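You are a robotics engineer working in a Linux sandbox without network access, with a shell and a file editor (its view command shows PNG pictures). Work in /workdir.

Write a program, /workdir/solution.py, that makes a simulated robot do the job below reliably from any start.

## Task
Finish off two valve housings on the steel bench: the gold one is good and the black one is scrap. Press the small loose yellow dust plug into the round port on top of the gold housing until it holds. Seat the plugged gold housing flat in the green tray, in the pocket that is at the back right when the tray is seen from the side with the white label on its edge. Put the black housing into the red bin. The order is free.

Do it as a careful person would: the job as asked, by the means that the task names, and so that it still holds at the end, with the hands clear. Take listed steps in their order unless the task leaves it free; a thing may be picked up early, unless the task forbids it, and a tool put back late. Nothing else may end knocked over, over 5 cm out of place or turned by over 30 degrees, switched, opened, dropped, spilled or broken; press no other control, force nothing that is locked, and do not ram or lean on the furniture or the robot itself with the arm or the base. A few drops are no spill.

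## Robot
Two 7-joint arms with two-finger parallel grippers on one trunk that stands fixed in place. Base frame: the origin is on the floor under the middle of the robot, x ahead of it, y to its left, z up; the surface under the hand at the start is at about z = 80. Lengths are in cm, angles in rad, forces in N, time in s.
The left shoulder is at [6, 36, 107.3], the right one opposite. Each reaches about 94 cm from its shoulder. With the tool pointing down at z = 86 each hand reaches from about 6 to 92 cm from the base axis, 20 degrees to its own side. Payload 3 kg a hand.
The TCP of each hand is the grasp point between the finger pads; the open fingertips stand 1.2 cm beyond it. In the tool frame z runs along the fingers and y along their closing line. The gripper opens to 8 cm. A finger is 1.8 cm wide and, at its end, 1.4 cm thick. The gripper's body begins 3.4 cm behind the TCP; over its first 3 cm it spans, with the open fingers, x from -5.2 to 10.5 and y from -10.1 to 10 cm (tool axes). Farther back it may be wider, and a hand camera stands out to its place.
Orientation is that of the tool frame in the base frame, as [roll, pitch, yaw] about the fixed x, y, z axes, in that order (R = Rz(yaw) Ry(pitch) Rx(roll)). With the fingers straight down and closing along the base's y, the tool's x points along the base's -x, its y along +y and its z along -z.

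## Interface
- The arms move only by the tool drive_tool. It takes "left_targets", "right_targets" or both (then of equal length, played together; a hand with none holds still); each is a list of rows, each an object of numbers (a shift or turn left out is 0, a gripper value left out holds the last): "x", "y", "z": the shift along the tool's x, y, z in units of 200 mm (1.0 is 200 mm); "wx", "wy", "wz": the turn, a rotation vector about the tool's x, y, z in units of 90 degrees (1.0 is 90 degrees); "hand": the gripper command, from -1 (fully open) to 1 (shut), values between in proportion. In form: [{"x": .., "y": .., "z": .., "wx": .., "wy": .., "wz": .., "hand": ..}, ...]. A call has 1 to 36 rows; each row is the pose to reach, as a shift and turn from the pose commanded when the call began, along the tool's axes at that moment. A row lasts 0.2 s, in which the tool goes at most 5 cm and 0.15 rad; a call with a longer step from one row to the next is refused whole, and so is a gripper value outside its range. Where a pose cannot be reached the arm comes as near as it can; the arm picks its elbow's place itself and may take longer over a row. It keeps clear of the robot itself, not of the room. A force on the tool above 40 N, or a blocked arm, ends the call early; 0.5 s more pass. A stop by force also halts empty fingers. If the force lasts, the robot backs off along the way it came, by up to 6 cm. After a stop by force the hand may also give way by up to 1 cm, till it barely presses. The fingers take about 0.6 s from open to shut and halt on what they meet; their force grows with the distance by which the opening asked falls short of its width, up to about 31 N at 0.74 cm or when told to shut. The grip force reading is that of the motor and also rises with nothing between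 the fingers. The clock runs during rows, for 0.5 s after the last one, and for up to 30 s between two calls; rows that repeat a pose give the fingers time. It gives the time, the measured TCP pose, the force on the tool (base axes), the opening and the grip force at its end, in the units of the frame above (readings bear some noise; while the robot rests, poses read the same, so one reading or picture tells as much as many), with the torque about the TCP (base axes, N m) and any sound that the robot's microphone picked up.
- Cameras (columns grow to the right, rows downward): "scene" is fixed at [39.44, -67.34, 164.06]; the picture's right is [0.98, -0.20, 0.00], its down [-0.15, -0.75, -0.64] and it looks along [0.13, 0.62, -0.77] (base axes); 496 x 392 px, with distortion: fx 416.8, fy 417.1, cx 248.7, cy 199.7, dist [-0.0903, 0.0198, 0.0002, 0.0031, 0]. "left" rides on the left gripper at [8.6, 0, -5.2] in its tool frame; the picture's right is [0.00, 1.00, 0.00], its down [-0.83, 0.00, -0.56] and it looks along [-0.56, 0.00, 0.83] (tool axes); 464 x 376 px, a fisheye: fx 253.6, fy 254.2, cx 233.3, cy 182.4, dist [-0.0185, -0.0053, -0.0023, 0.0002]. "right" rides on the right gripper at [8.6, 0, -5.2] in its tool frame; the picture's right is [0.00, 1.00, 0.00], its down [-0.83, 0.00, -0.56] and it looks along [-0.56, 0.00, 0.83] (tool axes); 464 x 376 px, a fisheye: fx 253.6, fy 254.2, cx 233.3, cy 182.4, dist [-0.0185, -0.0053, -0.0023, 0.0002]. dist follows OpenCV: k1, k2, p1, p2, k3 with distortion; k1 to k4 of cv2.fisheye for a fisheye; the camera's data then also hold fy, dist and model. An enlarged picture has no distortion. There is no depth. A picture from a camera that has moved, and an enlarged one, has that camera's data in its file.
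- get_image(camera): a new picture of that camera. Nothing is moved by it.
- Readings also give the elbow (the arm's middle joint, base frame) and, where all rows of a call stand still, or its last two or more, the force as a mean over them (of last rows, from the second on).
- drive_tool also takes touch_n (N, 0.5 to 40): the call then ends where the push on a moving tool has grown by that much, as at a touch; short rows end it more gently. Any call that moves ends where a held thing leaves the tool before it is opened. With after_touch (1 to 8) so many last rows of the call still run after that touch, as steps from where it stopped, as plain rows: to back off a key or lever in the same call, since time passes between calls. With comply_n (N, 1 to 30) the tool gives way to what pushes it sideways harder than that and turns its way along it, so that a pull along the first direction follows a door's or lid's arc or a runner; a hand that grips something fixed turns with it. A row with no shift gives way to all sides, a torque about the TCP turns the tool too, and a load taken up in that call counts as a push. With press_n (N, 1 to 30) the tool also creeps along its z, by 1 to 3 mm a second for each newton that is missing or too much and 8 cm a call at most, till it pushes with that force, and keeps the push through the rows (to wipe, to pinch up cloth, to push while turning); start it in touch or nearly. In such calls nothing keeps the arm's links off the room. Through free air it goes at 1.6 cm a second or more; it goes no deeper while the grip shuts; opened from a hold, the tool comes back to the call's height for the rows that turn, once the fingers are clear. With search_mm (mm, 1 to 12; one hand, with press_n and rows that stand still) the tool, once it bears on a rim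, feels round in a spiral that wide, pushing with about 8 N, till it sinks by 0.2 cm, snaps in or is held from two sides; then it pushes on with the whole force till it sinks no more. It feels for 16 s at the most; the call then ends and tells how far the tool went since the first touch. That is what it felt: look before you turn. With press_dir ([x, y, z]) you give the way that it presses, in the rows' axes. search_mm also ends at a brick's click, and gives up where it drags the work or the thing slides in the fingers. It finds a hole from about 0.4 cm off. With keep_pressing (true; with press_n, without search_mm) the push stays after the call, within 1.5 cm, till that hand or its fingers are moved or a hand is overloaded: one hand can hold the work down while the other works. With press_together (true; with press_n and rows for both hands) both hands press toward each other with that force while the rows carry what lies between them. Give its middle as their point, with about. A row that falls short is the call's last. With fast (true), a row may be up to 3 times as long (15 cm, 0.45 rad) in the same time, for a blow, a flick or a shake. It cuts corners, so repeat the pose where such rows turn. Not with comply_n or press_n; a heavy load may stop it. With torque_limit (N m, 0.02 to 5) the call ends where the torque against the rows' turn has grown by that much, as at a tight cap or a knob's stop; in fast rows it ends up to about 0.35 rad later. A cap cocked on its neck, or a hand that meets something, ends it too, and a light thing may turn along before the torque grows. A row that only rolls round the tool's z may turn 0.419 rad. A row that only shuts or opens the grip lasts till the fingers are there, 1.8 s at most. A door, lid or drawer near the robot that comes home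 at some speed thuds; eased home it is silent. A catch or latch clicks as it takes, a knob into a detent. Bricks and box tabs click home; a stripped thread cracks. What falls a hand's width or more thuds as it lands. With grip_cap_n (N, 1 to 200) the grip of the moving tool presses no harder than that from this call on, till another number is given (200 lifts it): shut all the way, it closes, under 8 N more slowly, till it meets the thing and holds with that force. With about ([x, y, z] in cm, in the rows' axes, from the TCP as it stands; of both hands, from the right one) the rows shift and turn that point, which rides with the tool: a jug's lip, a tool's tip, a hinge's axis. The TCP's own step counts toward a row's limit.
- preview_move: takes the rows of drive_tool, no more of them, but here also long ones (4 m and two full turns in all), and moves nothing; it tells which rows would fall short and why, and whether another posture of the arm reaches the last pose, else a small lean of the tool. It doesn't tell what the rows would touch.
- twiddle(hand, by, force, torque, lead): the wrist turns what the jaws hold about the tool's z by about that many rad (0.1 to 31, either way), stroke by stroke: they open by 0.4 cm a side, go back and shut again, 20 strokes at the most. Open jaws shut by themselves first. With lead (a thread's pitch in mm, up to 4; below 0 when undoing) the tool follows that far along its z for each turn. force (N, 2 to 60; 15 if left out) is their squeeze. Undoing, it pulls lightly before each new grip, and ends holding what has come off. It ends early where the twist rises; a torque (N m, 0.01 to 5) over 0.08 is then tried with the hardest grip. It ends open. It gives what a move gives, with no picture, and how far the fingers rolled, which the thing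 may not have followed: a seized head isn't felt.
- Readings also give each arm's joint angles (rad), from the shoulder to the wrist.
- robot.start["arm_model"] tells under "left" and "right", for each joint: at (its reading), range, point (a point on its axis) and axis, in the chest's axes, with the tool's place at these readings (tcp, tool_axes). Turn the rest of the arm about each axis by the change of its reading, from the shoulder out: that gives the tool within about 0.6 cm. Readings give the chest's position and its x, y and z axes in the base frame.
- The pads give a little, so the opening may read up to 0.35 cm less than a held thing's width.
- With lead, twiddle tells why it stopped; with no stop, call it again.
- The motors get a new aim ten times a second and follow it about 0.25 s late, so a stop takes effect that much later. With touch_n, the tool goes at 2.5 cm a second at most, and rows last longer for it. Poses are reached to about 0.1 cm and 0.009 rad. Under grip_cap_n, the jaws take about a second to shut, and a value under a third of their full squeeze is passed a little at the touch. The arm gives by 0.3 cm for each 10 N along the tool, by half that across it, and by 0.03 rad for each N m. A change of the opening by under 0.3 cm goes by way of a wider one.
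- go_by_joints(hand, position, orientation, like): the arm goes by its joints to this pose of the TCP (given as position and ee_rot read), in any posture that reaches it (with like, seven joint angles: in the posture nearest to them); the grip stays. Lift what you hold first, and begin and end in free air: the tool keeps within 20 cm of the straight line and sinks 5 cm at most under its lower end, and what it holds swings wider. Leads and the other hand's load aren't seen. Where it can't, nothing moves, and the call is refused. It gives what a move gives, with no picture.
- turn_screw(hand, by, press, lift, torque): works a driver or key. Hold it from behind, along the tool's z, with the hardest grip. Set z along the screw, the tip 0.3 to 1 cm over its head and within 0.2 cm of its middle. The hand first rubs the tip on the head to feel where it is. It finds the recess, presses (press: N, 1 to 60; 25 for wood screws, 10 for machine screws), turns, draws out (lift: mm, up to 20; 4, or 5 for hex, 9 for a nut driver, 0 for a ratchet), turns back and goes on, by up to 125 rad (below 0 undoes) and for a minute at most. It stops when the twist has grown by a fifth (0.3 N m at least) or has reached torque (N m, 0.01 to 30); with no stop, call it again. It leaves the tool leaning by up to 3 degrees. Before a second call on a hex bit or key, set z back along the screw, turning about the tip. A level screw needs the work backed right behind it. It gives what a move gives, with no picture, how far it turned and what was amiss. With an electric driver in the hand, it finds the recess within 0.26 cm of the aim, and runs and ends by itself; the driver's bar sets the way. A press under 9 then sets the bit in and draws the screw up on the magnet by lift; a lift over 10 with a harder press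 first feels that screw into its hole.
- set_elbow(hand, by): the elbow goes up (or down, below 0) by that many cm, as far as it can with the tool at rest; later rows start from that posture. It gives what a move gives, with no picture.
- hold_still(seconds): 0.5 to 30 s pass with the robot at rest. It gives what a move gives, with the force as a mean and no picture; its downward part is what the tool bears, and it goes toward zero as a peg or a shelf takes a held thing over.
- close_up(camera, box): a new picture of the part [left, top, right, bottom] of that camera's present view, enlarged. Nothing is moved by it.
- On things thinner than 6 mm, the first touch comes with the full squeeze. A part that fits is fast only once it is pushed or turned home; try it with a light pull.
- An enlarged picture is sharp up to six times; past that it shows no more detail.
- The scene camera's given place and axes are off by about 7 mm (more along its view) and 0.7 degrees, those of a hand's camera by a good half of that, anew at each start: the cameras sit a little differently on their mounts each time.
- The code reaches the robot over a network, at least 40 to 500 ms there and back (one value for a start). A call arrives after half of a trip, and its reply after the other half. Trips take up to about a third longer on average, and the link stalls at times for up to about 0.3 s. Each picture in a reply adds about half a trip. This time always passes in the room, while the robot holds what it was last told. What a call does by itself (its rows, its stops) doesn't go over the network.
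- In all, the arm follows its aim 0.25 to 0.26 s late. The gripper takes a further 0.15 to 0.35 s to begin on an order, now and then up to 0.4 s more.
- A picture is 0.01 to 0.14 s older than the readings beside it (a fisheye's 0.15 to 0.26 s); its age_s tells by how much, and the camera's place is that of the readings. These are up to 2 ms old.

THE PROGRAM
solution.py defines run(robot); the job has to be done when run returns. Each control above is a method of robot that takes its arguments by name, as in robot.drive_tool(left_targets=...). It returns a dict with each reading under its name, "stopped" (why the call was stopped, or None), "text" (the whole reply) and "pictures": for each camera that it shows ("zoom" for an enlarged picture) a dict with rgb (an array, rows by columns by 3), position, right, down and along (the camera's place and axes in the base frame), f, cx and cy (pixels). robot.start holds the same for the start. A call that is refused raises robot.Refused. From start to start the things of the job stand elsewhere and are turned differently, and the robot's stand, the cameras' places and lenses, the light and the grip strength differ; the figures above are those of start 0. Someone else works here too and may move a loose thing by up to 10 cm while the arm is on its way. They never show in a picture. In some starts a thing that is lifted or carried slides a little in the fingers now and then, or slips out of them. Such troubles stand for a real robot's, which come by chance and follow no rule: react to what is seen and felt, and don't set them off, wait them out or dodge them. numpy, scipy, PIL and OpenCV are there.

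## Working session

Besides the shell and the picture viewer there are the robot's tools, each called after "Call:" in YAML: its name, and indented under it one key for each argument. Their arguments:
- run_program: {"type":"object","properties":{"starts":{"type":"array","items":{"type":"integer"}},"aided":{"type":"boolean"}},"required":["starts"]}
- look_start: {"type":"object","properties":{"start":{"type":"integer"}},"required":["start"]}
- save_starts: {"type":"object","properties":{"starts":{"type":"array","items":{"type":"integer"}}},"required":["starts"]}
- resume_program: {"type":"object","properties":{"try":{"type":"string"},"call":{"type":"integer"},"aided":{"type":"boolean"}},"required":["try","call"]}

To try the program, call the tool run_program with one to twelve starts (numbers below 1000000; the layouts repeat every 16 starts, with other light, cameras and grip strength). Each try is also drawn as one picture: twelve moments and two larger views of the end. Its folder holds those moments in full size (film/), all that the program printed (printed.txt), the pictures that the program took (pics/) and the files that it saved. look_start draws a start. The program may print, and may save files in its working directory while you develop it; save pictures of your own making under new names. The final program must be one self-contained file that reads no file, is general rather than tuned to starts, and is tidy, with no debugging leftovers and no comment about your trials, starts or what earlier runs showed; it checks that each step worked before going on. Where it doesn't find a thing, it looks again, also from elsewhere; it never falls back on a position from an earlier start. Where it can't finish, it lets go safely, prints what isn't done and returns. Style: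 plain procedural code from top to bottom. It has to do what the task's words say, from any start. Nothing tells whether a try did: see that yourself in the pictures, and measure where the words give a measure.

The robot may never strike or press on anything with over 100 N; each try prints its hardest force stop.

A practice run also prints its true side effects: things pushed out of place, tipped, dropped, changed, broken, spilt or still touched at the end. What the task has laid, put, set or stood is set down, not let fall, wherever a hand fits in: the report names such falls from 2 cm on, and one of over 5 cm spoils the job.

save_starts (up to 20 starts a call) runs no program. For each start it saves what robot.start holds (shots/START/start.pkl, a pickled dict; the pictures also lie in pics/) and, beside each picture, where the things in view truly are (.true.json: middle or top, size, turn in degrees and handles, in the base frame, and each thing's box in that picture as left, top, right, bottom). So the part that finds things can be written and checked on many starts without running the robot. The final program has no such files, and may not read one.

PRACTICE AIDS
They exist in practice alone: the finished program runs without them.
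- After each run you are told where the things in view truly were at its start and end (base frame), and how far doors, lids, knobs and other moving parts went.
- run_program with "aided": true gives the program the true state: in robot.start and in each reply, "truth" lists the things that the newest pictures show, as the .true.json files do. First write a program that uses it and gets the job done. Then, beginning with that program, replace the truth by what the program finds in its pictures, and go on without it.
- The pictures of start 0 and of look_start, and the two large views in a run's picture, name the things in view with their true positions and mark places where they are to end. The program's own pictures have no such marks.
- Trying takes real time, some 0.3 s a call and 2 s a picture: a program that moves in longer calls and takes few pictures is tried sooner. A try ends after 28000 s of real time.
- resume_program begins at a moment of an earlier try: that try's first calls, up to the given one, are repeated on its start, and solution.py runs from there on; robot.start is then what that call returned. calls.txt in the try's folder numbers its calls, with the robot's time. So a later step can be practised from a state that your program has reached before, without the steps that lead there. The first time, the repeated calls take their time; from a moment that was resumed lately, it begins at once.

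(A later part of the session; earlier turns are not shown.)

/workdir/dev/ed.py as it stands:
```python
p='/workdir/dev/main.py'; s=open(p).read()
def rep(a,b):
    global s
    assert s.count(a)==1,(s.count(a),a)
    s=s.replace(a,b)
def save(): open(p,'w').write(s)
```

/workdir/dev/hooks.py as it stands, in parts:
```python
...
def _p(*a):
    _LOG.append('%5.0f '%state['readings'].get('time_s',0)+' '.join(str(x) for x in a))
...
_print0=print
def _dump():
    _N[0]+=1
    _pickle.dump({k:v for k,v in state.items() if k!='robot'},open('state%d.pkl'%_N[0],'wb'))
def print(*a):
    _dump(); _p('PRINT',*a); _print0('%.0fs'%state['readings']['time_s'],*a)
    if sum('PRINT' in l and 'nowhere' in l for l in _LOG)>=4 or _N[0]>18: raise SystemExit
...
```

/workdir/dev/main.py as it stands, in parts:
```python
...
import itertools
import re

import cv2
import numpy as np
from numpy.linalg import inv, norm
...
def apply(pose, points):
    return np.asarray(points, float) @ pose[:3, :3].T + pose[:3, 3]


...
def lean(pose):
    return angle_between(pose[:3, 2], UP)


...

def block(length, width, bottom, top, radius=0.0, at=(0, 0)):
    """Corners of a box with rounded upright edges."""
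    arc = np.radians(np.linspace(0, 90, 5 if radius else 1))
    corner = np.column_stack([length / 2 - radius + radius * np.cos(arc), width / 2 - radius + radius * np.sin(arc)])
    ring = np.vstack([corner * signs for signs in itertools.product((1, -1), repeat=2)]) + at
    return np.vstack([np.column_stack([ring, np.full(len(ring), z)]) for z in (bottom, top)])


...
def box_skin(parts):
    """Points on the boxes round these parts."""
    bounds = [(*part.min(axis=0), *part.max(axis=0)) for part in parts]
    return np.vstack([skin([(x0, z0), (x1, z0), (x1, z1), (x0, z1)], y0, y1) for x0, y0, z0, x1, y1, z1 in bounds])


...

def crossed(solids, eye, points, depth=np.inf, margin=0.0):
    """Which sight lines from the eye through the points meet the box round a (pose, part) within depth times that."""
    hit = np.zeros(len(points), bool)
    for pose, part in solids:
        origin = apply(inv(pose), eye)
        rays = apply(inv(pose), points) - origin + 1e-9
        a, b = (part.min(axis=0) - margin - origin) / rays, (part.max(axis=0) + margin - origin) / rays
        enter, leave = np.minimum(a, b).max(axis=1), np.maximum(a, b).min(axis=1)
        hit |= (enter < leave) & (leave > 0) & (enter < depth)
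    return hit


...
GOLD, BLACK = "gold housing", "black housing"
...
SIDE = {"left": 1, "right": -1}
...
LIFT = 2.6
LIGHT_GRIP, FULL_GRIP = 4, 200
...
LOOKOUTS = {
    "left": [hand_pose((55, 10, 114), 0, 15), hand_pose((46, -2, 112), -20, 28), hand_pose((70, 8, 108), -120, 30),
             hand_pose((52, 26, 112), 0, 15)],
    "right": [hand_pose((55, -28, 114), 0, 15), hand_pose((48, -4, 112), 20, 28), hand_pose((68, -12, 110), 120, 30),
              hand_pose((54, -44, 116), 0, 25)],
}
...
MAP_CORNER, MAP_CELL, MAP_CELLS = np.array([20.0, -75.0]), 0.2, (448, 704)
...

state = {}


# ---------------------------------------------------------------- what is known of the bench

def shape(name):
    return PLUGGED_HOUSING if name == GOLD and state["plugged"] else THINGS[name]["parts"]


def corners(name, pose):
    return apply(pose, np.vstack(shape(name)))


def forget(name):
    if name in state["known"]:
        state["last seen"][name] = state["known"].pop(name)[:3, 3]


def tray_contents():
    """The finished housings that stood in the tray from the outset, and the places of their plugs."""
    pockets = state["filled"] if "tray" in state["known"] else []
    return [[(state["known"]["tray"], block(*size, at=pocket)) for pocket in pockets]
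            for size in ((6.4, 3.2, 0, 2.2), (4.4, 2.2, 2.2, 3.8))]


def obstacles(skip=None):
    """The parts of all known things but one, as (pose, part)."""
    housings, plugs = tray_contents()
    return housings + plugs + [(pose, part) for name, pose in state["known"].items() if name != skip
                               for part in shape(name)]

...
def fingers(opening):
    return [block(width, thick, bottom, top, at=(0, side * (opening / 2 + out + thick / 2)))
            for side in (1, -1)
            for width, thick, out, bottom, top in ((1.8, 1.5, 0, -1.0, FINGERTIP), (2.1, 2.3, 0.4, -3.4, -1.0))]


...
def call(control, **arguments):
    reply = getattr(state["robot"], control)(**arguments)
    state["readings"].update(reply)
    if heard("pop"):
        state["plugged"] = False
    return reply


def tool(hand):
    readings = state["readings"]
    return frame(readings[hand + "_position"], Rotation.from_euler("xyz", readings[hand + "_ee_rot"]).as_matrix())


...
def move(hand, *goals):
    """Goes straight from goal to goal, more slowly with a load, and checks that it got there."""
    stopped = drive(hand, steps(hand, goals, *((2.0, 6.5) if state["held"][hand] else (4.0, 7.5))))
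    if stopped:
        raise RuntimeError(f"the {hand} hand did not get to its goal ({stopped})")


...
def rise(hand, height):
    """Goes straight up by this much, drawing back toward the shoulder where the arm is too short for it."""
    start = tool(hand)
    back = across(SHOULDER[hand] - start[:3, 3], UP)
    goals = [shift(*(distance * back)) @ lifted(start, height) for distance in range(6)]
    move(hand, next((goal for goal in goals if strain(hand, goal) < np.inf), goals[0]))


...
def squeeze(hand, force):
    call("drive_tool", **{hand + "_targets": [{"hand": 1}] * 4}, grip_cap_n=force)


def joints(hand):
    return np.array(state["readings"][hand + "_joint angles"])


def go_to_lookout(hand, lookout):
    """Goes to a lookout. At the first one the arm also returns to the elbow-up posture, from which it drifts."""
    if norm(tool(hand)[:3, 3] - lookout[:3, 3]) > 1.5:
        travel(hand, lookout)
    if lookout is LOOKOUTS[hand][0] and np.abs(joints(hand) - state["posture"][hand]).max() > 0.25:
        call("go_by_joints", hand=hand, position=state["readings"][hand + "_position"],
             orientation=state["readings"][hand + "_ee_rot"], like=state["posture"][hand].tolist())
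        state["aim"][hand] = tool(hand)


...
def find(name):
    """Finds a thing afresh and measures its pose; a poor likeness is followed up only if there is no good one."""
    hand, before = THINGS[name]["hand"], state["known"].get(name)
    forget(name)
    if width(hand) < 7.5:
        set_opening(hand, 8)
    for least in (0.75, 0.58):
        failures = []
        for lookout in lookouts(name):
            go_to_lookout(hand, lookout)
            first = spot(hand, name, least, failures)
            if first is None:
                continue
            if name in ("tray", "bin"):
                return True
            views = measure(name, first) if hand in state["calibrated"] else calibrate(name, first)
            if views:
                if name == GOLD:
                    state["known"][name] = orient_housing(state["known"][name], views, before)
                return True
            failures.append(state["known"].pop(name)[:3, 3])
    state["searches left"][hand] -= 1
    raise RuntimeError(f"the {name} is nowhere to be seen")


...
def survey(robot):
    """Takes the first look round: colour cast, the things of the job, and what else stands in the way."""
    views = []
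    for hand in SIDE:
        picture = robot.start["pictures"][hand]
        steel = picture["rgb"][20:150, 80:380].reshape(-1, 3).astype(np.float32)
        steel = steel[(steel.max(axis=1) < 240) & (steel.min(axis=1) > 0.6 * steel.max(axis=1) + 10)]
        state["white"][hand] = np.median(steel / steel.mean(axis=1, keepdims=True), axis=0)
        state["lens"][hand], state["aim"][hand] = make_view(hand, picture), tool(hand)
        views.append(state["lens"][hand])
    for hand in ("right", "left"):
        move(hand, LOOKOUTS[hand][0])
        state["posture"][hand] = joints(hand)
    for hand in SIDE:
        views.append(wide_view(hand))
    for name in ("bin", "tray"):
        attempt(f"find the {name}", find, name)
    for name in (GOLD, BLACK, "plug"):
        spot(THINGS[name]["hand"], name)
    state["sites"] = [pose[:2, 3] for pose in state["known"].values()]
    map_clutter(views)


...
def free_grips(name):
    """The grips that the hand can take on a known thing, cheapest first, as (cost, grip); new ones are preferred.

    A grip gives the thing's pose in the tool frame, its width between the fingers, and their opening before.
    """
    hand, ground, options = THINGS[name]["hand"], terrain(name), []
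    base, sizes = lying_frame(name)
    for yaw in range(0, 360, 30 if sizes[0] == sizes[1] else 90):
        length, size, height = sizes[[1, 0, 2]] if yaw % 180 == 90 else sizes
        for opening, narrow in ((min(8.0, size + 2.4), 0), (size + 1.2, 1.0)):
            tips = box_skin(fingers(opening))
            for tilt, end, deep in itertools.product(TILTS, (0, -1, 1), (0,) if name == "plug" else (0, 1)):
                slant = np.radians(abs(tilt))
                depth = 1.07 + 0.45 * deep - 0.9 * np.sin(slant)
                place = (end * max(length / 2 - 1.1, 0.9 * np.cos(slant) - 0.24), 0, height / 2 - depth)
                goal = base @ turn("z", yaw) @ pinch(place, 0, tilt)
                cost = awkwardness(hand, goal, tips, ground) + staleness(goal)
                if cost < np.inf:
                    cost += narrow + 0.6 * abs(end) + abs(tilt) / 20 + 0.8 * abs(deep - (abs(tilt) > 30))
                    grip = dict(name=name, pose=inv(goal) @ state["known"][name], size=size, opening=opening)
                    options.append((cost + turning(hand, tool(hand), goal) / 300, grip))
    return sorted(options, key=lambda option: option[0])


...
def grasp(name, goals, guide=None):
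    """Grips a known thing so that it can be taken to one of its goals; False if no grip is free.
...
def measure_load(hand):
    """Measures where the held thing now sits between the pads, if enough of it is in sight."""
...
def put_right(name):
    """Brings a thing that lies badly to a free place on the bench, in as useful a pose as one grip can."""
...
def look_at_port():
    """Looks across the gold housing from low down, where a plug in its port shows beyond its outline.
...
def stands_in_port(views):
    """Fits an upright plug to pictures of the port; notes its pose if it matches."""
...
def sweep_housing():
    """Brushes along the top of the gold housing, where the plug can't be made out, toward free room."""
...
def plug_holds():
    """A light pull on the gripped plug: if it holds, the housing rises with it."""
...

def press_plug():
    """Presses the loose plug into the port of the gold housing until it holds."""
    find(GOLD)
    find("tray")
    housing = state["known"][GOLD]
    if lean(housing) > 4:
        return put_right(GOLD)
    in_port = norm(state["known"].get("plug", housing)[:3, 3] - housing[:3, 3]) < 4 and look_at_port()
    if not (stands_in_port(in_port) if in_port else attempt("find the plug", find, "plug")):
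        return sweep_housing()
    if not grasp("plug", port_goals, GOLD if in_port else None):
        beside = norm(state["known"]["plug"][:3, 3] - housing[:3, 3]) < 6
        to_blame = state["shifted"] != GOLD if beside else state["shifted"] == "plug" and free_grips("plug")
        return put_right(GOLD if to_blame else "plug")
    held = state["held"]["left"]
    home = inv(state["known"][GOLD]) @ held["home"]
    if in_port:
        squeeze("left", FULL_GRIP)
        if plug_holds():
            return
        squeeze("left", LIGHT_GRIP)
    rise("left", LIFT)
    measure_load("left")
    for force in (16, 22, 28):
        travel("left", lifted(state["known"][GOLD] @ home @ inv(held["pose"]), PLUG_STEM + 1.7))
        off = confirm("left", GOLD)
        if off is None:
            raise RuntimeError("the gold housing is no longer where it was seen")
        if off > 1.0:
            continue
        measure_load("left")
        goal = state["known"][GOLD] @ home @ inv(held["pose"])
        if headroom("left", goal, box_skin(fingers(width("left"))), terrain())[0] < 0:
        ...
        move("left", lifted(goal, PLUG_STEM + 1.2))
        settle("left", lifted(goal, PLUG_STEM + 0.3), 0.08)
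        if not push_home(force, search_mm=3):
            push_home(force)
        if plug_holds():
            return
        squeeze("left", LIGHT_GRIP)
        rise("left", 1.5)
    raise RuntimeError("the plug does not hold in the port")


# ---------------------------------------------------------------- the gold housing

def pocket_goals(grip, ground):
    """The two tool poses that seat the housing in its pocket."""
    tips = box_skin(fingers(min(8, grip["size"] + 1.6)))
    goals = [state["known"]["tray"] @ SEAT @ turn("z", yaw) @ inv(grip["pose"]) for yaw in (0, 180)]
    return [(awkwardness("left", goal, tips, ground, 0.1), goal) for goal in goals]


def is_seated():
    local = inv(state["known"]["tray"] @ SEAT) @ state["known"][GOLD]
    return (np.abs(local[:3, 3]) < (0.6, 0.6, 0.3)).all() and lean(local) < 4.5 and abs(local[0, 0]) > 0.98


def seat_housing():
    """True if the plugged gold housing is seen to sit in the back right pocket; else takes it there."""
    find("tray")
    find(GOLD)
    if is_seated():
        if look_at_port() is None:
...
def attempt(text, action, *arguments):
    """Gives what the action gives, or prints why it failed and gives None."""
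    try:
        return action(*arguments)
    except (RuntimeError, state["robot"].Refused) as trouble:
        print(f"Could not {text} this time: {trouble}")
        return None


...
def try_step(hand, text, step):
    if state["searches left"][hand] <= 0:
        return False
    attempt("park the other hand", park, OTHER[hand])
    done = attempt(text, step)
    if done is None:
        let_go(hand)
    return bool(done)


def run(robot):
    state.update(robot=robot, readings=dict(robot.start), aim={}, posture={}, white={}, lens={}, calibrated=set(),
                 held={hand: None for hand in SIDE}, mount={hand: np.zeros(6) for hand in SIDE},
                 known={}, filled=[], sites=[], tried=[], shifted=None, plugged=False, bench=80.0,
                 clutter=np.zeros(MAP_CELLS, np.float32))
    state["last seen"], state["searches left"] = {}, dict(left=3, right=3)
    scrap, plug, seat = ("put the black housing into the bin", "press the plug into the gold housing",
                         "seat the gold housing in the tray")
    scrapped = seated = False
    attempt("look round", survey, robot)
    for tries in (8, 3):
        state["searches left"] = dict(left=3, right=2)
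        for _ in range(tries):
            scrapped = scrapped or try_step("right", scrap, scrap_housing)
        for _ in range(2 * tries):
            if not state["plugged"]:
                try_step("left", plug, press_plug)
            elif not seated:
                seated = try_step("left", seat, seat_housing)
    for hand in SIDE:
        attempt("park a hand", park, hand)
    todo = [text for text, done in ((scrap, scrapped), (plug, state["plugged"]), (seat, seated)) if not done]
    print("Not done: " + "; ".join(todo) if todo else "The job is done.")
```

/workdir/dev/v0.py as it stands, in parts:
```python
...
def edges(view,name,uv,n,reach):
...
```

```bash
cd /workdir; cat dev/lg.sh; ls runs | tail -12; grep -n "fingers closed" runs/032_start66/printed.txt runs/032_start72/printed.txt; dev/lg.sh 032_start66 305 336 150 | tail -30
```

```text
#!/bin/bash
# lg.sh run from to [width]: log lines between two times, without the minor moves
awk -v a=$2 -v b=$3 '$1>=a && $1<=b' /workdir/runs/$1/log.txt | grep -v "^ *[0-9]*   [lr] \(settle\|set_opening\) .*e[0-9]*$" | sed 's/ j \[[^]]*\]//; s/; the commanded pose.*//; s/stopped in row/row/; s/ (left hand)//; s/ (right hand)//; s/the force on the tool changed by as much as was asked/TOUCH/; s/ F \[[-01 ]*\]//' | cut -c1-${4:-170}
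030_start62
030_start63
031_start64
031_start67
031_start70
031_start76
032_start65
032_start66
032_start68
032_start69
032_start71
032_start72
runs/032_start66/printed.txt:5:334s Could not press the plug into the gold housing this time: the fingers closed to 0.0 cm, not on the plug
runs/032_start72/printed.txt:2:189s Could not press the plug into the gold housing this time: the fingers closed to 2.8 cm, not on the plug
  307   l travel 22 [54.7 9.8 114 -0.1 14.8 0.1] w 8.01 e1
  307 #49 spot gold [54.6 -13.1 81.04][-35 0 0] S0.98 err[0.1 0.1 -0.1] T(146.0,0)  
  311   l travel 13 [57.4 -6.6 93.9 -55.2 -10.2 -0.4] w 8.01 e4
  311 #50 measure gold [54.59 -13.09 81.04][-35 0 0] S0.97 err[0.1 0.1 -0.1] T(146.0,0)  
  315   l travel 13 [54.9 10 114 0 14.6 0.3] w 8.01 e1
  315 #51 spot tray [76.38 5.14 80.81][88 0 0] S0.90 err[0.2 0.1 0] T(-92.0,0)  
  315 #52 spot plug [56.26 -1.25 80.74][-100 86 -180] S0.84 err[0.2 0.1 0] T(168.0,93)  
  319   l travel 12 [58 5.9 93.8 -46.4 -10.3 -0.1] w 8.01 e2
  319 #53 measure plug [56.28 -1.24 80.67][-100 86 -180] S0.93 err[0.2 0.2 0] T(168.0,93)  
  326   l travel 13 [56.4 -0.1 86 -100.3 -32.2 -0.4] w 3.62 e12
  326 #54 confirm plug [56.27 -1.29 80.68][-100 86 -180] S1.00 err[0.2 0.1 0] T(168.0,93)  
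  327   l grasp 3 [56.4 -0.1 85 -100.2 -32.1 -0.4] w 3.62 e12
  330   l feel 10 [56.4 0 81.9 -100.3 -32.1 -0.4] w 3.62 e13
  330 #55 confirm plug [56.26 -1.28 80.7][-100 86 -180] S1.00 err[0.2 0.1 0] T(168.0,93)  
  334   l squeeze 4 [56.5 -0.1 81.6 -99.7 -32.1 -0.4] w 0.0 e13
  334 PRINT Could not press the plug into the gold housing this time: the fingers closed to 0.0 cm, not on the plug
```

```bash
cd /workdir; dev/lg.sh 032_start72 160 191 150 | tail -30
```

```text
  160   l travel 3 [43 11 89.2 -83.1 -25.3 0.3] w 7.99 e1
  160 LOOK None
  165   l travel 19 [55.1 10.1 113.9 0.1 15.1 0.1] w 7.99 e1
  165 #32 spot plug [47.73 5.86 80.79][3 86 -180] S0.93 err[0 -0.1 0.1] T(-87.0,93)  
  170   l travel 12 [49.7 12.9 93.7 -45.9 -9.7 0] w 7.99 e0
  170 #33 measure plug [47.74 5.86 80.78][4 86 -180] S1.00 err[0 -0.1 0.1] T(-87.0,93)  
  179   l travel 12 [46.6 5.7 86.1 3.5 -31.8 0.1] w 3.6 e1
  181   l grasp 3 [46.5 5.8 85.2 3.4 -31.7 0.1] w 3.6 e6
  183   l feel 10 [46.5 5.8 82.1 3.4 -31.7 0.1] w 3.6 e15
  189   l squeeze 4 [46.5 5.8 81.7 3.5 -31.7 0.1] w 2.81 e16
  189 PRINT Could not press the plug into the gold housing this time: the fingers closed to 2.8 cm, not on the plug
```

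```bash
cd /workdir; awk '$1>=181 && $1<=200' runs/032_start72/log.txt | cut -c1-230 | head -20; echo; awk '$1>=329 && $1<=345' runs/032_start66/log.txt | cut -c1-230 | head -14; ls runs/032_start72; grep -n "" runs/032_start72/calls.txt | awk '{print}' | grep -E "18[0-9]\.[0-9]" | cut -c1-200 | head
```

```text
  181   l grasp 3 [46.5 5.8 85.2 3.4 -31.7 0.1] w 3.6 F [0 -1 0] j [1.3 0.3 -0.7 2.4 -1.4 0.1 2.1] e6
  183   l feel 10 [46.5 5.8 82.1 3.4 -31.7 0.1] w 3.6 F [-1 0 0] j [1.6 0.6 -1 2.4 -1.2 -0.1 2] e15
  185   l settle 3 [46.5 5.8 81.7 3.4 -31.7 0.1] w 3.6 F [0 0 0] j [1.6 0.6 -1 2.4 -1.2 -0.1 2] e16
  188   l set_opening 2 [46.5 5.8 81.7 3.5 -31.7 0.1] w 2.81 F [-1 0 0] j [1.6 0.6 -1 2.4 -1.2 -0.1 2] e16
  189   l squeeze 4 [46.5 5.8 81.7 3.5 -31.7 0.1] w 2.81 F [0 0 -1] j [1.6 0.6 -1 2.4 -1.2 -0.1 2] e16
  189 PRINT Could not press the plug into the gold housing this time: the fingers closed to 2.8 cm, not on the plug
  190   l set_opening 2 [46.5 5.8 81.7 3.5 -31.7 0.1] w 4.41 F [0 0 0] j [1.6 0.6 -1 2.4 -1.2 -0.1 2] e16
  192   l rise 4 [46.4 5.8 86.7 3.4 -31.5 0.2] w 4.41 F [0 0 0] j [1.7 0.4 -1.1 2.5 -1 0 1.8] e10
  193   l set_opening 2 [46.4 5.8 86.7 3.4 -31.6 0.2] w 7.98 F [1 0 0] j [1.7 0.4 -1.1 2.5 -1 0 1.8] e10
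  196   l travel 10 [55.1 10 114 -0.1 15.4 0.3] w 7.98 F [-1 -2 0] j [1.2 0.2 -0.8 1.7 0.2 1.6 0.3] e3
  199   l go_to_lookout 0 [55.1 10 114 0 15.5 0.3] w 7.98 F [0 0 1] j [0.3 0.1 0.2 1.7 0.1 1.6 0.4] e1
  199 #34 spot gold [67.77 -8.8 81.1][84 0 0] S0.47 err[-7.2 -23.4 -0.8] T(-92.0,0)  

  330   l feel 10 [56.4 0 81.9 -100.3 -32.1 -0.4] w 3.62 F [0 0 0] j [-0.2 0.7 0.7 2.1 0.2 0.3 -1.6] e13
  330 #55 confirm plug [56.26 -1.28 80.7][-100 86 -180] S1.00 err[0.2 0.1 0] T(168.0,93)  
  331   l settle 3 [56.5 -0.1 81.7 -99.7 -32.1 -0.4] w 3.62 F [0 0 0] j [-0.2 0.7 0.7 2.1 0.2 0.3 -1.6] e13
  332   l set_opening 2 [56.5 -0.1 81.6 -99.7 -32.1 -0.4] w 1.92 F [-1 0 0] j [-0.2 0.7 0.7 2.1 0.2 0.3 -1.6] e13
  334   l squeeze 4 [56.5 -0.1 81.6 -99.7 -32.1 -0.4] w 0.0 F [-1 -1 0] j [-0.2 0.7 0.7 2.1 0.2 0.3 -1.6] e13
  334 PRINT Could not press the plug into the gold housing this time: the fingers closed to 0.0 cm, not on the plug
  336   l set_opening 2 [56.5 -0.1 81.6 -99.7 -32.1 -0.4] w 1.61 F [0 0 0] j [-0.2 0.7 0.7 2.1 0.2 0.3 -1.6] e13
  337   l rise 4 [56.5 0 86.6 -99.8 -32 -0.7] w 1.61 F [0 0 -1] j [-0.2 0.6 0.8 2.1 0.2 0.4 -1.5] e12
  339   l set_opening 2 [56.5 0 86.5 -99.8 -32 -0.7] w 7.97 F [0 0 -1] j [-0.2 0.6 0.8 2.1 0.2 0.4 -1.5] e12
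  344   l travel 22 [54.9 10 113.9 0.1 14.8 -0.2] w 7.97 F [0 0 -1] j [0.1 0.1 0.3 1.7 0.1 1.6 0.5] e1
  344 #56 spot gold [54.62 -13.06 81.04][-35 0 0] S1.00 err[0.1 0.1 -0.1] T(146.0,0)  
calls.txt
cases.pkl
film
film.png
log.txt
pics
printed.txt
sheet0.jpg
sheet1.jpg
sheet2.jpg
sheet3.jpg
sheet4.jpg
solution.py
state1.pkl
state2.pkl
state3.pkl
state4.pkl
state5.pkl
state6.pkl
state7.pkl
110:110 180.6 s drive_tool
111:111 183.3 s drive_tool
112:112 183.5 s close_up
113:113 184.9 s drive_tool
114:114 187.6 s drive_tool
115:115 189.1 s drive_tool
```

```bash
cd /workdir; ls runs/032_start72/pics | tail -n +1 | grep -E "^(10[5-9]|11[0-9])" ; cat dev/pick.py; ls runs/032_start72/film; awk '$1>=199 && $1<=240' runs/032_start72/log.txt | grep "#" | cut -c1-150 | head
```

```text
108_left.json
108_left.png
109_zoom.json
109_zoom.png
112_left.json
112_left.png
113_zoom.json
113_zoom.png
115_zoom.json
115_zoom.png
118_left.json
118_left.png
119_zoom.json
119_zoom.png
# usage: pick.py run:n,n,n run:n ...  -> view/a.jpg from the sheets
import sys,cv2,numpy as np
ims=[]
for a in sys.argv[1:]:
    r,ns=a.split(':')
    for n in map(int,ns.split(',')):
        s=cv2.imread('/workdir/runs/%s/sheet%d.jpg'%(r,n//24)); k=n%24
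        ims.append(s[k//6*310:k//6*310+310,k%6*310:k%6*310+310])
w=min(6,len(ims)); ims+=[ims[0]*0]*(-len(ims)%w)
cv2.imwrite('/workdir/view/a.jpg',np.vstack([np.hstack(ims[i:i+w]) for i in range(0,len(ims),w)]))
00_0s.png
01_26s.png
02_60s.png
03_82s.png
04_115s.png
05_145s.png
06_199s.png
07_253s.png
08_316s.png
09_393s.png
10_517s.png
11_619s.png
  199 #34 spot gold [67.77 -8.8 81.1][84 0 0] S0.47 err[-7.2 -23.4 -0.8] T(-92.0,0)  
  202 #35 spot gold [43.63 5.58 81.1][2 0 0] S1.00 err[0 -0.1 0] T(-178.0,0)  
  206 #36 measure gold [43.63 5.58 81.09][2 0 0] S1.00 err[0 -0.1 0] T(-178.0,0)  
  210 #37 spot tray [71.19 9.91 80.83][88 0 0] S0.91 err[0 -0.1 0] T(-92.0,0)  
  210 #38 spot plug [47.72 5.86 80.79][3 86 -180] S0.95 err[0 -0.1 0.1] T(-87.0,93)  
  216 #39 measure plug [47.75 5.87 80.78][4 86 -180] S0.98 err[0 -0.1 0.1] T(-87.0,93)  
  226 #40 confirm gold [43.6 5.64 81.1][-178 0 0] S1.00 err[0 -0.1 0] T(-178.0,0)  
  230 #41 confirm gold [43.6 5.63 81.13][-178 0 0] S1.00 err[0 -0.1 0] T(-178.0,0)  
```

```bash
cd /workdir; awk '$1>=344 && $1<=400' runs/032_start66/log.txt | grep -E "#|PRINT|squeeze" | cut -c1-150 | head -12; cd dev; python3 pick.py 032_start66:53,54,55,59,60
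```

```text
  344 #56 spot gold [54.62 -13.06 81.04][-35 0 0] S1.00 err[0.1 0.1 -0.1] T(146.0,0)  
  348 #57 measure gold [54.6 -13.09 81.08][-35 0 0] S0.97 err[0.1 0.1 0] T(146.0,0)  
  352 #58 spot tray [76.42 5.14 80.81][88 0 0] S0.90 err[0.2 0.1 0] T(-92.0,0)  
  352 #59 spot plug [66.63 -20.06 80.74][-8 86 -180] S1.00 err[-13.2 -31 -2.8] T(-92.0,0)  
  356 #60 measure plug [66.59 -19.99 80.74][-7 86 -180] S0.98 err[0.1 0.2 0] T(79.0,93)  
  365 #61 confirm plug [66.58 -20.07 80.67][-7 86 -180] S1.00 err[0.1 0.1 0] T(79.0,93)  
  369 #62 confirm plug [66.59 -20.07 80.72][-8 86 180] S0.98 err[0.1 0.1 0] T(79.0,93)  
  376   l squeeze 4 [65.5 -19.9 81.7 -7.8 -32.1 -0.1] w 1.33 F [1 0 0] j [0.8 1 -0.1 1.3 -0.6 0.5 1.2] e1
  377 #63 measure_load plug [66.6 -19.92 83.39][-5 87 -176] S0.86 err[0.1 0.2 0] T(77.0,92)  inhand [-0.4 0.15 1.43][0 -61 -180]
  388 #64 confirm gold [54.53 -13.12 81.06][145 0 0] S1.00 err[0 0.1 0] T(146.0,0)  
  395 #65 confirm gold [54.61 -13.23 81.07][146 0 0] S0.84 err[0.1 0.2 0] T(146.0,0)  
  397 #66 plug_holds gold [54.59 -13.24 81.76][146 0 -1] S0.76 err[0.1 0.2 0.1] T(146.0,1)  
```

View /workdir/view/a.jpg

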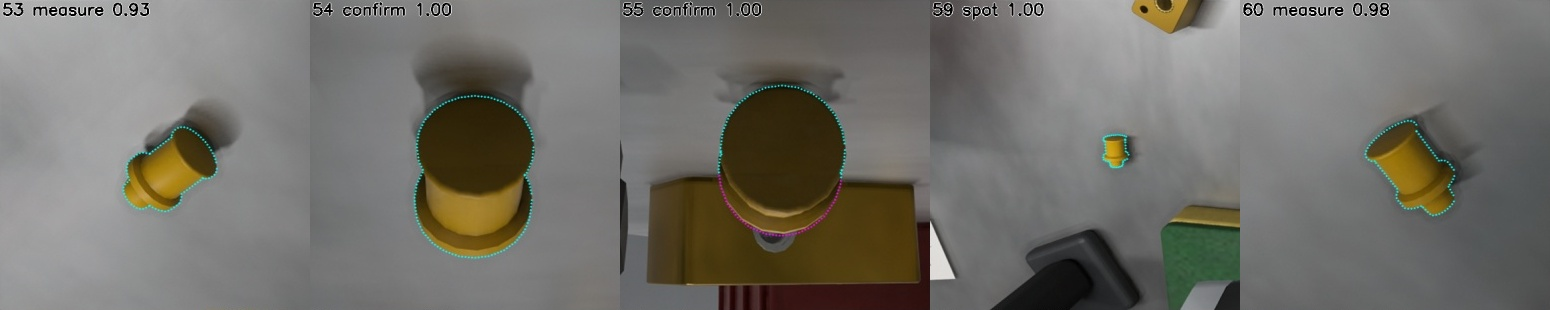

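```bash
cd /workdir/dev; cp main.py main_v4.py; cat > /tmp/e1.py <<'EOF'
from ed import *
rep('''            tips = box_skin(fingers(opening))
            for tilt, end, deep''','''            tips = box_skin(fingers(opening) + fingers(size))
            for tilt, end, deep''')
rep('''def press_plug():
    """Presses the loose plug into the port of the gold housing until it holds."""
    find(GOLD)
    find("tray")
    housing = state["known"][GOLD]
    if lean(housing) > 4:
        return put_right(GOLD)
    in_port = norm(state["known"].get("plug", housing)[:3, 3] - housing[:3, 3]) < 4 and look_at_port()
    if not (stands_in_port(in_port) if in_port else attempt("find the plug", find, "plug")):
        return sweep_housing()
    if not grasp("plug", port_goals, GOLD if in_port else None):
        beside = norm(state["known"]["plug"][:3, 3] - housing[:3, 3]) < 6
        to_blame = state["shifted"] != GOLD if beside else state["shifted"] == "plug" and free_grips("plug")
        return put_right(GOLD if to_blame else "plug")
    held = state["held"]["left"]
    home = inv(state["known"][GOLD]) @ held["home"]
    if in_port:
        squeeze("left", FULL_GRIP)
        if plug_holds():
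            return
        squeeze("left", LIGHT_GRIP)
    rise("left", LIFT)
    measure_load("left")
    for force in (16, 22, 28):
''','''def plug_distance():
    """How far the plug lies from the gold housing; 0 if its place isn't known."""
    housing = state["known"][GOLD]
    return norm(state["known"].get("plug", housing)[:3, 3] - housing[:3, 3])


def hindrance():
    """Which of the two to move when no grip takes the plug to the port; side by side, they take turns."""
    if plug_distance() < 6:
        return "plug" if state["shifted"] == GOLD else GOLD
    return GOLD if state["shifted"] == "plug" and free_grips("plug") else "plug"


def insert_plug():
    """Takes the gripped plug to the port and presses it in, harder each time, until it holds."""
    held = state["held"]["left"]
    home = inv(state["known"][GOLD]) @ held["home"]
    rise("left", LIFT)
    measure_load("left")
    for force in (16, 22, 28):
''')
rep('''    raise RuntimeError("the plug does not hold in the port")
''','''    raise RuntimeError("the plug does not hold in the port")


def plug_housing():
    """Presses the loose plug into the gold housing, or first puts right what hinders that."""
    find(GOLD)
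    find("tray")
    if lean(state["known"][GOLD]) > 4:
        return put_right(GOLD)
    port_views = look_at_port() if plug_distance() < 4 else None
    found = stands_in_port(port_views) if port_views else attempt("find the plug", find, "plug")
    if not found:
        return sweep_housing()
    if not grasp("plug", port_goals, GOLD if port_views else None):
        return put_right(hindrance())
    if port_views:
        squeeze("left", FULL_GRIP)
        if plug_holds():
            return None
        squeeze("left", LIGHT_GRIP)
    return insert_plug()
''')
rep('''try_step("left", plug, press_plug)''','''try_step("left", plug, plug_housing)''')
rep('''    if lookout is LOOKOUTS[hand][0] and np.abs(joints(hand) - state["posture"][hand]).max() > 0.25:
        call("go_by_joints", hand=hand, position=state["readings"][hand + "_position"],
             orientation=state["readings"][hand + "_ee_rot"], like=state["posture"][hand].tolist())
        state["aim"][hand] = tool(hand)
''','''    if lookout is not LOOKOUTS[hand][0]:
        return
    posture = state["posture"].setdefault(hand, joints(hand))
    if np.abs(joints(hand) - posture).max() > 0.25:
        call("go_by_joints", hand=hand, position=state["readings"][hand + "_position"],
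             orientation=state["readings"][hand + "_ee_rot"], like=posture.tolist())
        state["aim"][hand] = tool(hand)
''')
rep('''        move(hand, LOOKOUTS[hand][0])
        state["posture"][hand] = joints(hand)
''','''        go_to_lookout(hand, LOOKOUTS[hand][0])
''')
save()
EOF
PYTHONPATH=. python3 /tmp/e1.py; cat hooks.py | head -120; cat build.sh; grep -n "press_plug" *.py | grep -v main_v
```

```text
# ======== development hooks (not in the final program) ========
import pickle as _pickle, time as _time, os as _os, inspect as _inspect
_LOG=[]; _N=[0]; _SHOTS=[]; _CASES=[]
def _p(*a):
    _LOG.append('%5.0f '%state['readings'].get('time_s',0)+' '.join(str(x) for x in a))
def _l(v,n=2): return '['+' '.join('%g'%x for x in np.round(v,n)+0)+']'
def _fmt(T):
    return '%s%s'%(_l(T[:3,3]),_l(Rotation.from_matrix(T[:3,:3]).as_euler('ZYX',degrees=True),0))
def _draw(view,name,pose,text):
    im=np.clip(view['rgb'],0,255).astype(np.uint8).copy()
    pts,_=outline(view,shape(name),pose); W=apply(pose,pts); hid=hidden(view,W,name)
    for u,h in zip(project(view,W),hid):
        if abs(u).max()<2000: cv2.circle(im,(int(u[0]*16),int(u[1]*16)),14,(255,0,255) if h else (0,255,255),-1,cv2.LINE_AA,4)
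    cv2.putText(im,'%d %s'%(len(_SHOTS),text),(3,22),0,0.8,(255,255,255),4); cv2.putText(im,'%d %s'%(len(_SHOTS),text),(3,22),0,0.8,(0,0,0),2)
    _SHOTS.append(cv2.resize(im,(310,310),interpolation=cv2.INTER_AREA))
def _true(name,pose):
    t=state.get('truth') or []
    key={'gold housing':'valve housing','black housing':'valve housing','plug':'dust plug','tray':'part tray','bin':'reject bin'}[name]
    c=[x for x in t if x['name']==key and 'centre' in x]
    return min(c,key=lambda x:norm(np.array(x['centre'])-pose[:3,3])) if c else None
def _truth(name,pose):
    x=_true(name,pose)
    return 'err%s T(%s,%s)'%(_l(pose[:3,3]-x['centre'],1),x.get('yaw'),x.get('tilt')) if x else ''
_depth=[0]
_fit0,_best0,_call0=fit,best_fit,call
def _slim(v): return dict(v,rgb=np.clip(v['rgb']*state['white'][v['hand']]+.5,0,255).astype(np.uint8),tints={})
_SLIM={}
def _wrapfit(f,tag):
    def g(name,*a,**k):
        who=_inspect.stack()[1].function
        if _depth[0]==0: snap=_pickle.loads(_pickle.dumps({q:state[q] for q in ('known','held','mount','white','filled','plugged','bench','calibrated')}))
        _depth[0]+=1
        try: r=f(name,*a,**k)
        finally: _depth[0]-=1
        if _depth[0]==0:
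            v=a[1][-1]
            _p('#%d'%len(_SHOTS),who,name.split()[0],_fmt(r[0]),'S%.2f'%r[1],_truth(name,r[0]),('mount %s'%_l(state['mount'][v['hand']]*[1,1,1,57.3,57.3,57.3])) if k.get('mount_too') else '',('inhand '+_fmt(inv(v['tool'])@r[0])) if 'axes' in k else '')
            _CASES.append(dict(n=len(_SHOTS),who=who,tag=tag,name=name,a0=a[0],views=[_SLIM.setdefault(id(x),(x,_slim(x)))[1] for x in a[1]],rest=a[2:],k=k,state=snap,result=r,true=_true(name,r[0]),truth=state.get('truth')))
            _draw(v,name,r[0],'%s %.2f'%(who,r[1]))
        return r
    return g
fit=_wrapfit(_fit0,'fit'); best_fit=_wrapfit(_best0,'best')
def call(control,**k):
    r=_call0(control,**k)
    h='left' if 'left_targets' in k else 'right' if 'right_targets' in k else k.get('hand','left')
    rows=k.get(h+'_targets',[])
    ex=[l for l in r['text'].split('\n') if not l.startswith(('stops so far','left_','right_','chest','time_s','left joints','right joints'))]
    who=[f.function for f in _inspect.stack()[1:7] if f.function not in ('drive','move','call')][0]
    _p(' ',h[0],who,len(rows),_l(coordinates(h,tool(h)),1),'w',width(h),'F',_l(r.get(h+'_force'),0),'j',_l(r[h+'_joint angles'],1),'e%.0f'%norm(np.array(r[h+'_elbow'])-arm_joints(h,tool(h))[1]),*['!! '+e[:260] for e in ex])
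    return r
_look0=look_at_port
def look_at_port():
    r=_look0(); _p('LOOK',None if r is None else len(r)); return r
_print0=print
def _dump():
    _N[0]+=1
    _pickle.dump({k:v for k,v in state.items() if k!='robot'},open('state%d.pkl'%_N[0],'wb'))
def print(*a):
    _dump(); _p('PRINT',*a); _print0('%.0fs'%state['readings']['time_s'],*a)
    if sum('PRINT' in l and 'nowhere' in l for l in _LOG)>=4 or _N[0]>18: raise SystemExit
class _Spy:
    def __init__(s,r):
        s.r=r; s.start=r.start; s.Refused=r.Refused
        if not all(h in r.start['pictures'] for h in SIDE):
            s.start=dict(r.hold_still(seconds=0.5)); s.start['pictures']={h:r.get_image(camera=h)['pictures'][h] for h in SIDE}
    def __getattr__(s,n):
        def f(**k):
            r=getattr(s.r,n)(**k)
            if r.get('truth'): state['truth']=r['truth']
            return r
        return f
def _logged(_run0):
  def run(robot):
    t0=_time.time(); c0=_time.process_time()
    try: _run0(_Spy(robot))
    except SystemExit: pass
    finally:
        _p('REAL %.0f CPU %.0f'%(_time.time()-t0,_time.process_time()-c0))
        open('log.txt','w').write('\n'.join(_LOG)+'\n')
        ims=list(_SHOTS)
        for k in range(0,len(ims),24):
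            part=ims[k:k+24]
            while len(part)%6: part.append(np.zeros_like(ims[0]))
            cv2.imwrite('sheet%d.jpg'%(k//24),np.vstack([np.hstack(part[i:i+6]) for i in range(0,len(part),6)])[...,::-1])
        for c in _CASES:
            for v in c['views']:
                if v['rgb'].ndim==3: v['rgb']=cv2.imencode('.png',v['rgb'])[1].ravel()
        _pickle.dump(_CASES,open('cases.pkl','wb'))
  return run
run=_logged(run)
#!/bin/bash
cd /workdir
if [ "$1" = final ]; then cp dev/main.py solution.py; else cat dev/main.py dev/hooks.py $1 > solution.py; fi
python3 -m py_compile solution.py && wc -l solution.py
```

```bash
cd /workdir/dev; cat > /tmp/e2.py <<'EOF'
from ed import *
rep('''state = {}


# ---------------------------------------------------------------- what is known of the bench

''','''state = {}


# ---------------------------------------------------------------- what is known of the bench

def begin(robot):
    state.update({
        "robot": robot,
        "readings": dict(robot.start),                    # the newest value of each reading
        "aim": {},                                        # hand: its commanded pose
        "posture": {},                                    # hand: its joint angles at the first lookout
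        "held": dict.fromkeys(SIDE),                      # hand: its grip on a thing, or None
        "vain searches": Counter(),                       # hand: how often it has found nothing
        "lens": {},                                       # hand: its first view, for the camera's data
        "white": {},                                      # hand: its camera's colour cast
        "mount": {hand: np.zeros(6) for hand in SIDE},    # hand: how its camera sits off the given place
        "calibrated": set(),                              # the hands whose mount has been measured
        "bench": 80.0,                                    # the bench's height, refined with the mounts
        "clutter": np.zeros(MAP_CELLS, np.float32),       # height map of what is no part of the job
        "known": {},                                      # thing: its pose
        "last seen": {},                                  # thing: where to begin looking for it
        "sites": [],                                      # where the things stood at the outset
        "filled": [],                                     # the pockets that were filled at the outset
        "tried": [],                                      # the tool poses that have been used
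        "shifted": None,                                  # the thing that was last put right
        "plugged": False,
    })


''')
rep('''import re

import cv2''','''import re
from collections import Counter

import cv2''')
rep('''    state["searches left"][hand] -= 1
''','''    state["vain searches"][hand] += 1
''')
rep('''    if state["searches left"][hand] <= 0:
        return False
''','''    """Tries a step with the other hand out of the way; tells whether it reported success."""
    if state["vain searches"][hand] >= 3:
        return False
''')
rep('''    state.update(robot=robot, readings=dict(robot.start), aim={}, posture={}, white={}, lens={}, calibrated=set(),
                 held={hand: None for hand in SIDE}, mount={hand: np.zeros(6) for hand in SIDE},
                 known={}, filled=[], sites=[], tried=[], shifted=None, plugged=False, bench=80.0,
                 clutter=np.zeros(MAP_CELLS, np.float32))
    state["last seen"], state["searches left"] = {}, dict(left=3, right=3)
    scrap, plug''','''    begin(robot)
    scrap, plug''')
rep('''        state["searches left"] = dict(left=3, right=2)
''','''        state["vain searches"].clear()
''')
rep('''    except (RuntimeError, state["robot"].Refused) as trouble:''','''    except Exception as trouble:''')
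save()
EOF
PYTHONPATH=. python3 /tmp/e2.py; awk 'length>120{print FILENAME": "FNR}' main.py
python3 - <<'EOF'
import ast,re
src=open('/workdir/dev/main.py').read(); t=ast.parse(src)
names=[]
for n in t.body:
    if isinstance(n,ast.FunctionDef): names.append(n.name)
    elif isinstance(n,ast.Assign):
        for x in ast.walk(n.targets[0]):
            if isinstance(x,ast.Name): names.append(x.id)
    elif isinstance(n,(ast.Import,ast.ImportFrom)): names+=[a.asname or a.name for a in n.names]
used=[x.id for x in ast.walk(t) if isinstance(x,ast.Name) and isinstance(x.ctx,ast.Load)]
print('unused',[n for n in names if n not in used])
for f in t.body:
    if isinstance(f,ast.FunctionDef):
        st={x.id for x in ast.walk(f) if isinstance(x,ast.Name) and isinstance(x.ctx,ast.Store)}|{a.arg for a in f.args.args}
        ld={x.id for x in ast.walk(f) if isinstance(x,ast.Name) and isinstance(x.ctx,ast.Load)}
        if st-ld-{'_'}: print(f.name,'unused local',st-ld-{'_'})
        sh=st&set(names)
        if sh: print(f.name,'shadows',sh)
EOF
cat tail_drop.py | head -40
```

```text
unused ['run']
block shadows {'width'}
crossed shadows {'eye'}
fingers shadows {'width'}

# ======== test of the recoveries: the hand itself lets its load fall on the way ========
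_call1=call
_DROPS={GOLD:2,BLACK:0,'plug':3}
_RNG=[None]
def call(control,**k):
    if _RNG[0] is None: _RNG[0]=np.random.default_rng(int(abs(sum(state['robot'].start['left_position'])+sum(state['robot'].start['left_force'])*7+sum(state['robot'].start['right_wrist_torque'])*131)*1000))
    h='left' if 'left_targets' in k else 'right'
    rows=k.get(h+'_targets',[]); held=state['held'][h]
    who=[f.function for f in _inspect.stack()[1:5] if f.function not in ('drive','move')][0]
    if control=='drive_tool' and held and _DROPS[held['name']]>0 and who=='travel' and len(rows)>5:
        rng=_RNG[0]; _DROPS[held['name']]-=1
        n=len(rows) if rng.random()<0.4 else int(rng.integers(3,len(rows)))
        rows=[dict(r) for r in rows[:n]]
        for r in rows[-3:]: r['hand']=1-min(8,width(h)+0.8)/4
        r=_call1(control,**{h+'_targets':rows})
        _p('DROP',held['name'],_l(tool(h)[:3,3],1))
        state['aim'][h]=tool(h)
        _call1('drive_tool',**{h+'_targets':[{}]*3})
        state['held'][h]=None
        state['last seen'][held['name']]=np.r_[tool(h)[:2,3],state['bench']+1]
        raise RuntimeError('TEST drop of the %s'%held['name'])
    return _call1(control,**k)
```

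```bash
cd /workdir/dev; cat > /tmp/e3.py <<'EOF'
from ed import *
rep('''def block(length, width, bottom, top, radius=0.0, at=(0, 0)):
    """Corners of a box with rounded upright edges."""
    arc = np.radians(np.linspace(0, 90, 5 if radius else 1))
    corner = np.column_stack([length / 2 - radius + radius * np.cos(arc), width / 2 - radius + radius * np.sin(arc)])
''','''def block(length, breadth, bottom, top, radius=0.0, at=(0, 0)):
    """Corners of a box with rounded upright edges."""
    arc = np.radians(np.linspace(0, 90, 5 if radius else 1))
    corner = np.column_stack([length / 2 - radius + radius * np.cos(arc), breadth / 2 - radius + radius * np.sin(arc)])
''')
rep('''def crossed(solids, eye, points, depth=np.inf, margin=0.0):
    """Which sight lines from the eye through the points meet the box round a (pose, part) within depth times that."""''','''def crossed(solids, viewpoint, points, depth=np.inf, margin=0.0):
    """Which sight lines through the points meet the box round a (pose, part) within depth times their length."""''')
rep('''        origin = apply(inv(pose), eye)
''','''        origin = apply(inv(pose), viewpoint)
''')
rep('''    return [block(width, thick, bottom, top, at=(0, side * (opening / 2 + out + thick / 2)))
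            for side in (1, -1)
            for width, thick, out, bottom, top in''','''    return [block(wide, thick, bottom, top, at=(0, side * (opening / 2 + out + thick / 2)))
            for side in (1, -1)
            for wide, thick, out, bottom, top in''')
save()
s=open('hooks.py').read()
s=s.replace('''    _dump(); _p('PRINT',*a);''','''    import sys,traceback
    if sys.exc_info()[0] not in (None,RuntimeError): _print0('BUG',traceback.format_exc()[-900:])
    _dump(); _p('PRINT',*a);''')
open('hooks.py','w').write(s)
EOF
PYTHONPATH=. python3 /tmp/e3.py; awk 'length>120{print FILENAME": "FNR}' main.py; ./build.sh
```

```text
1667 solution.py
```

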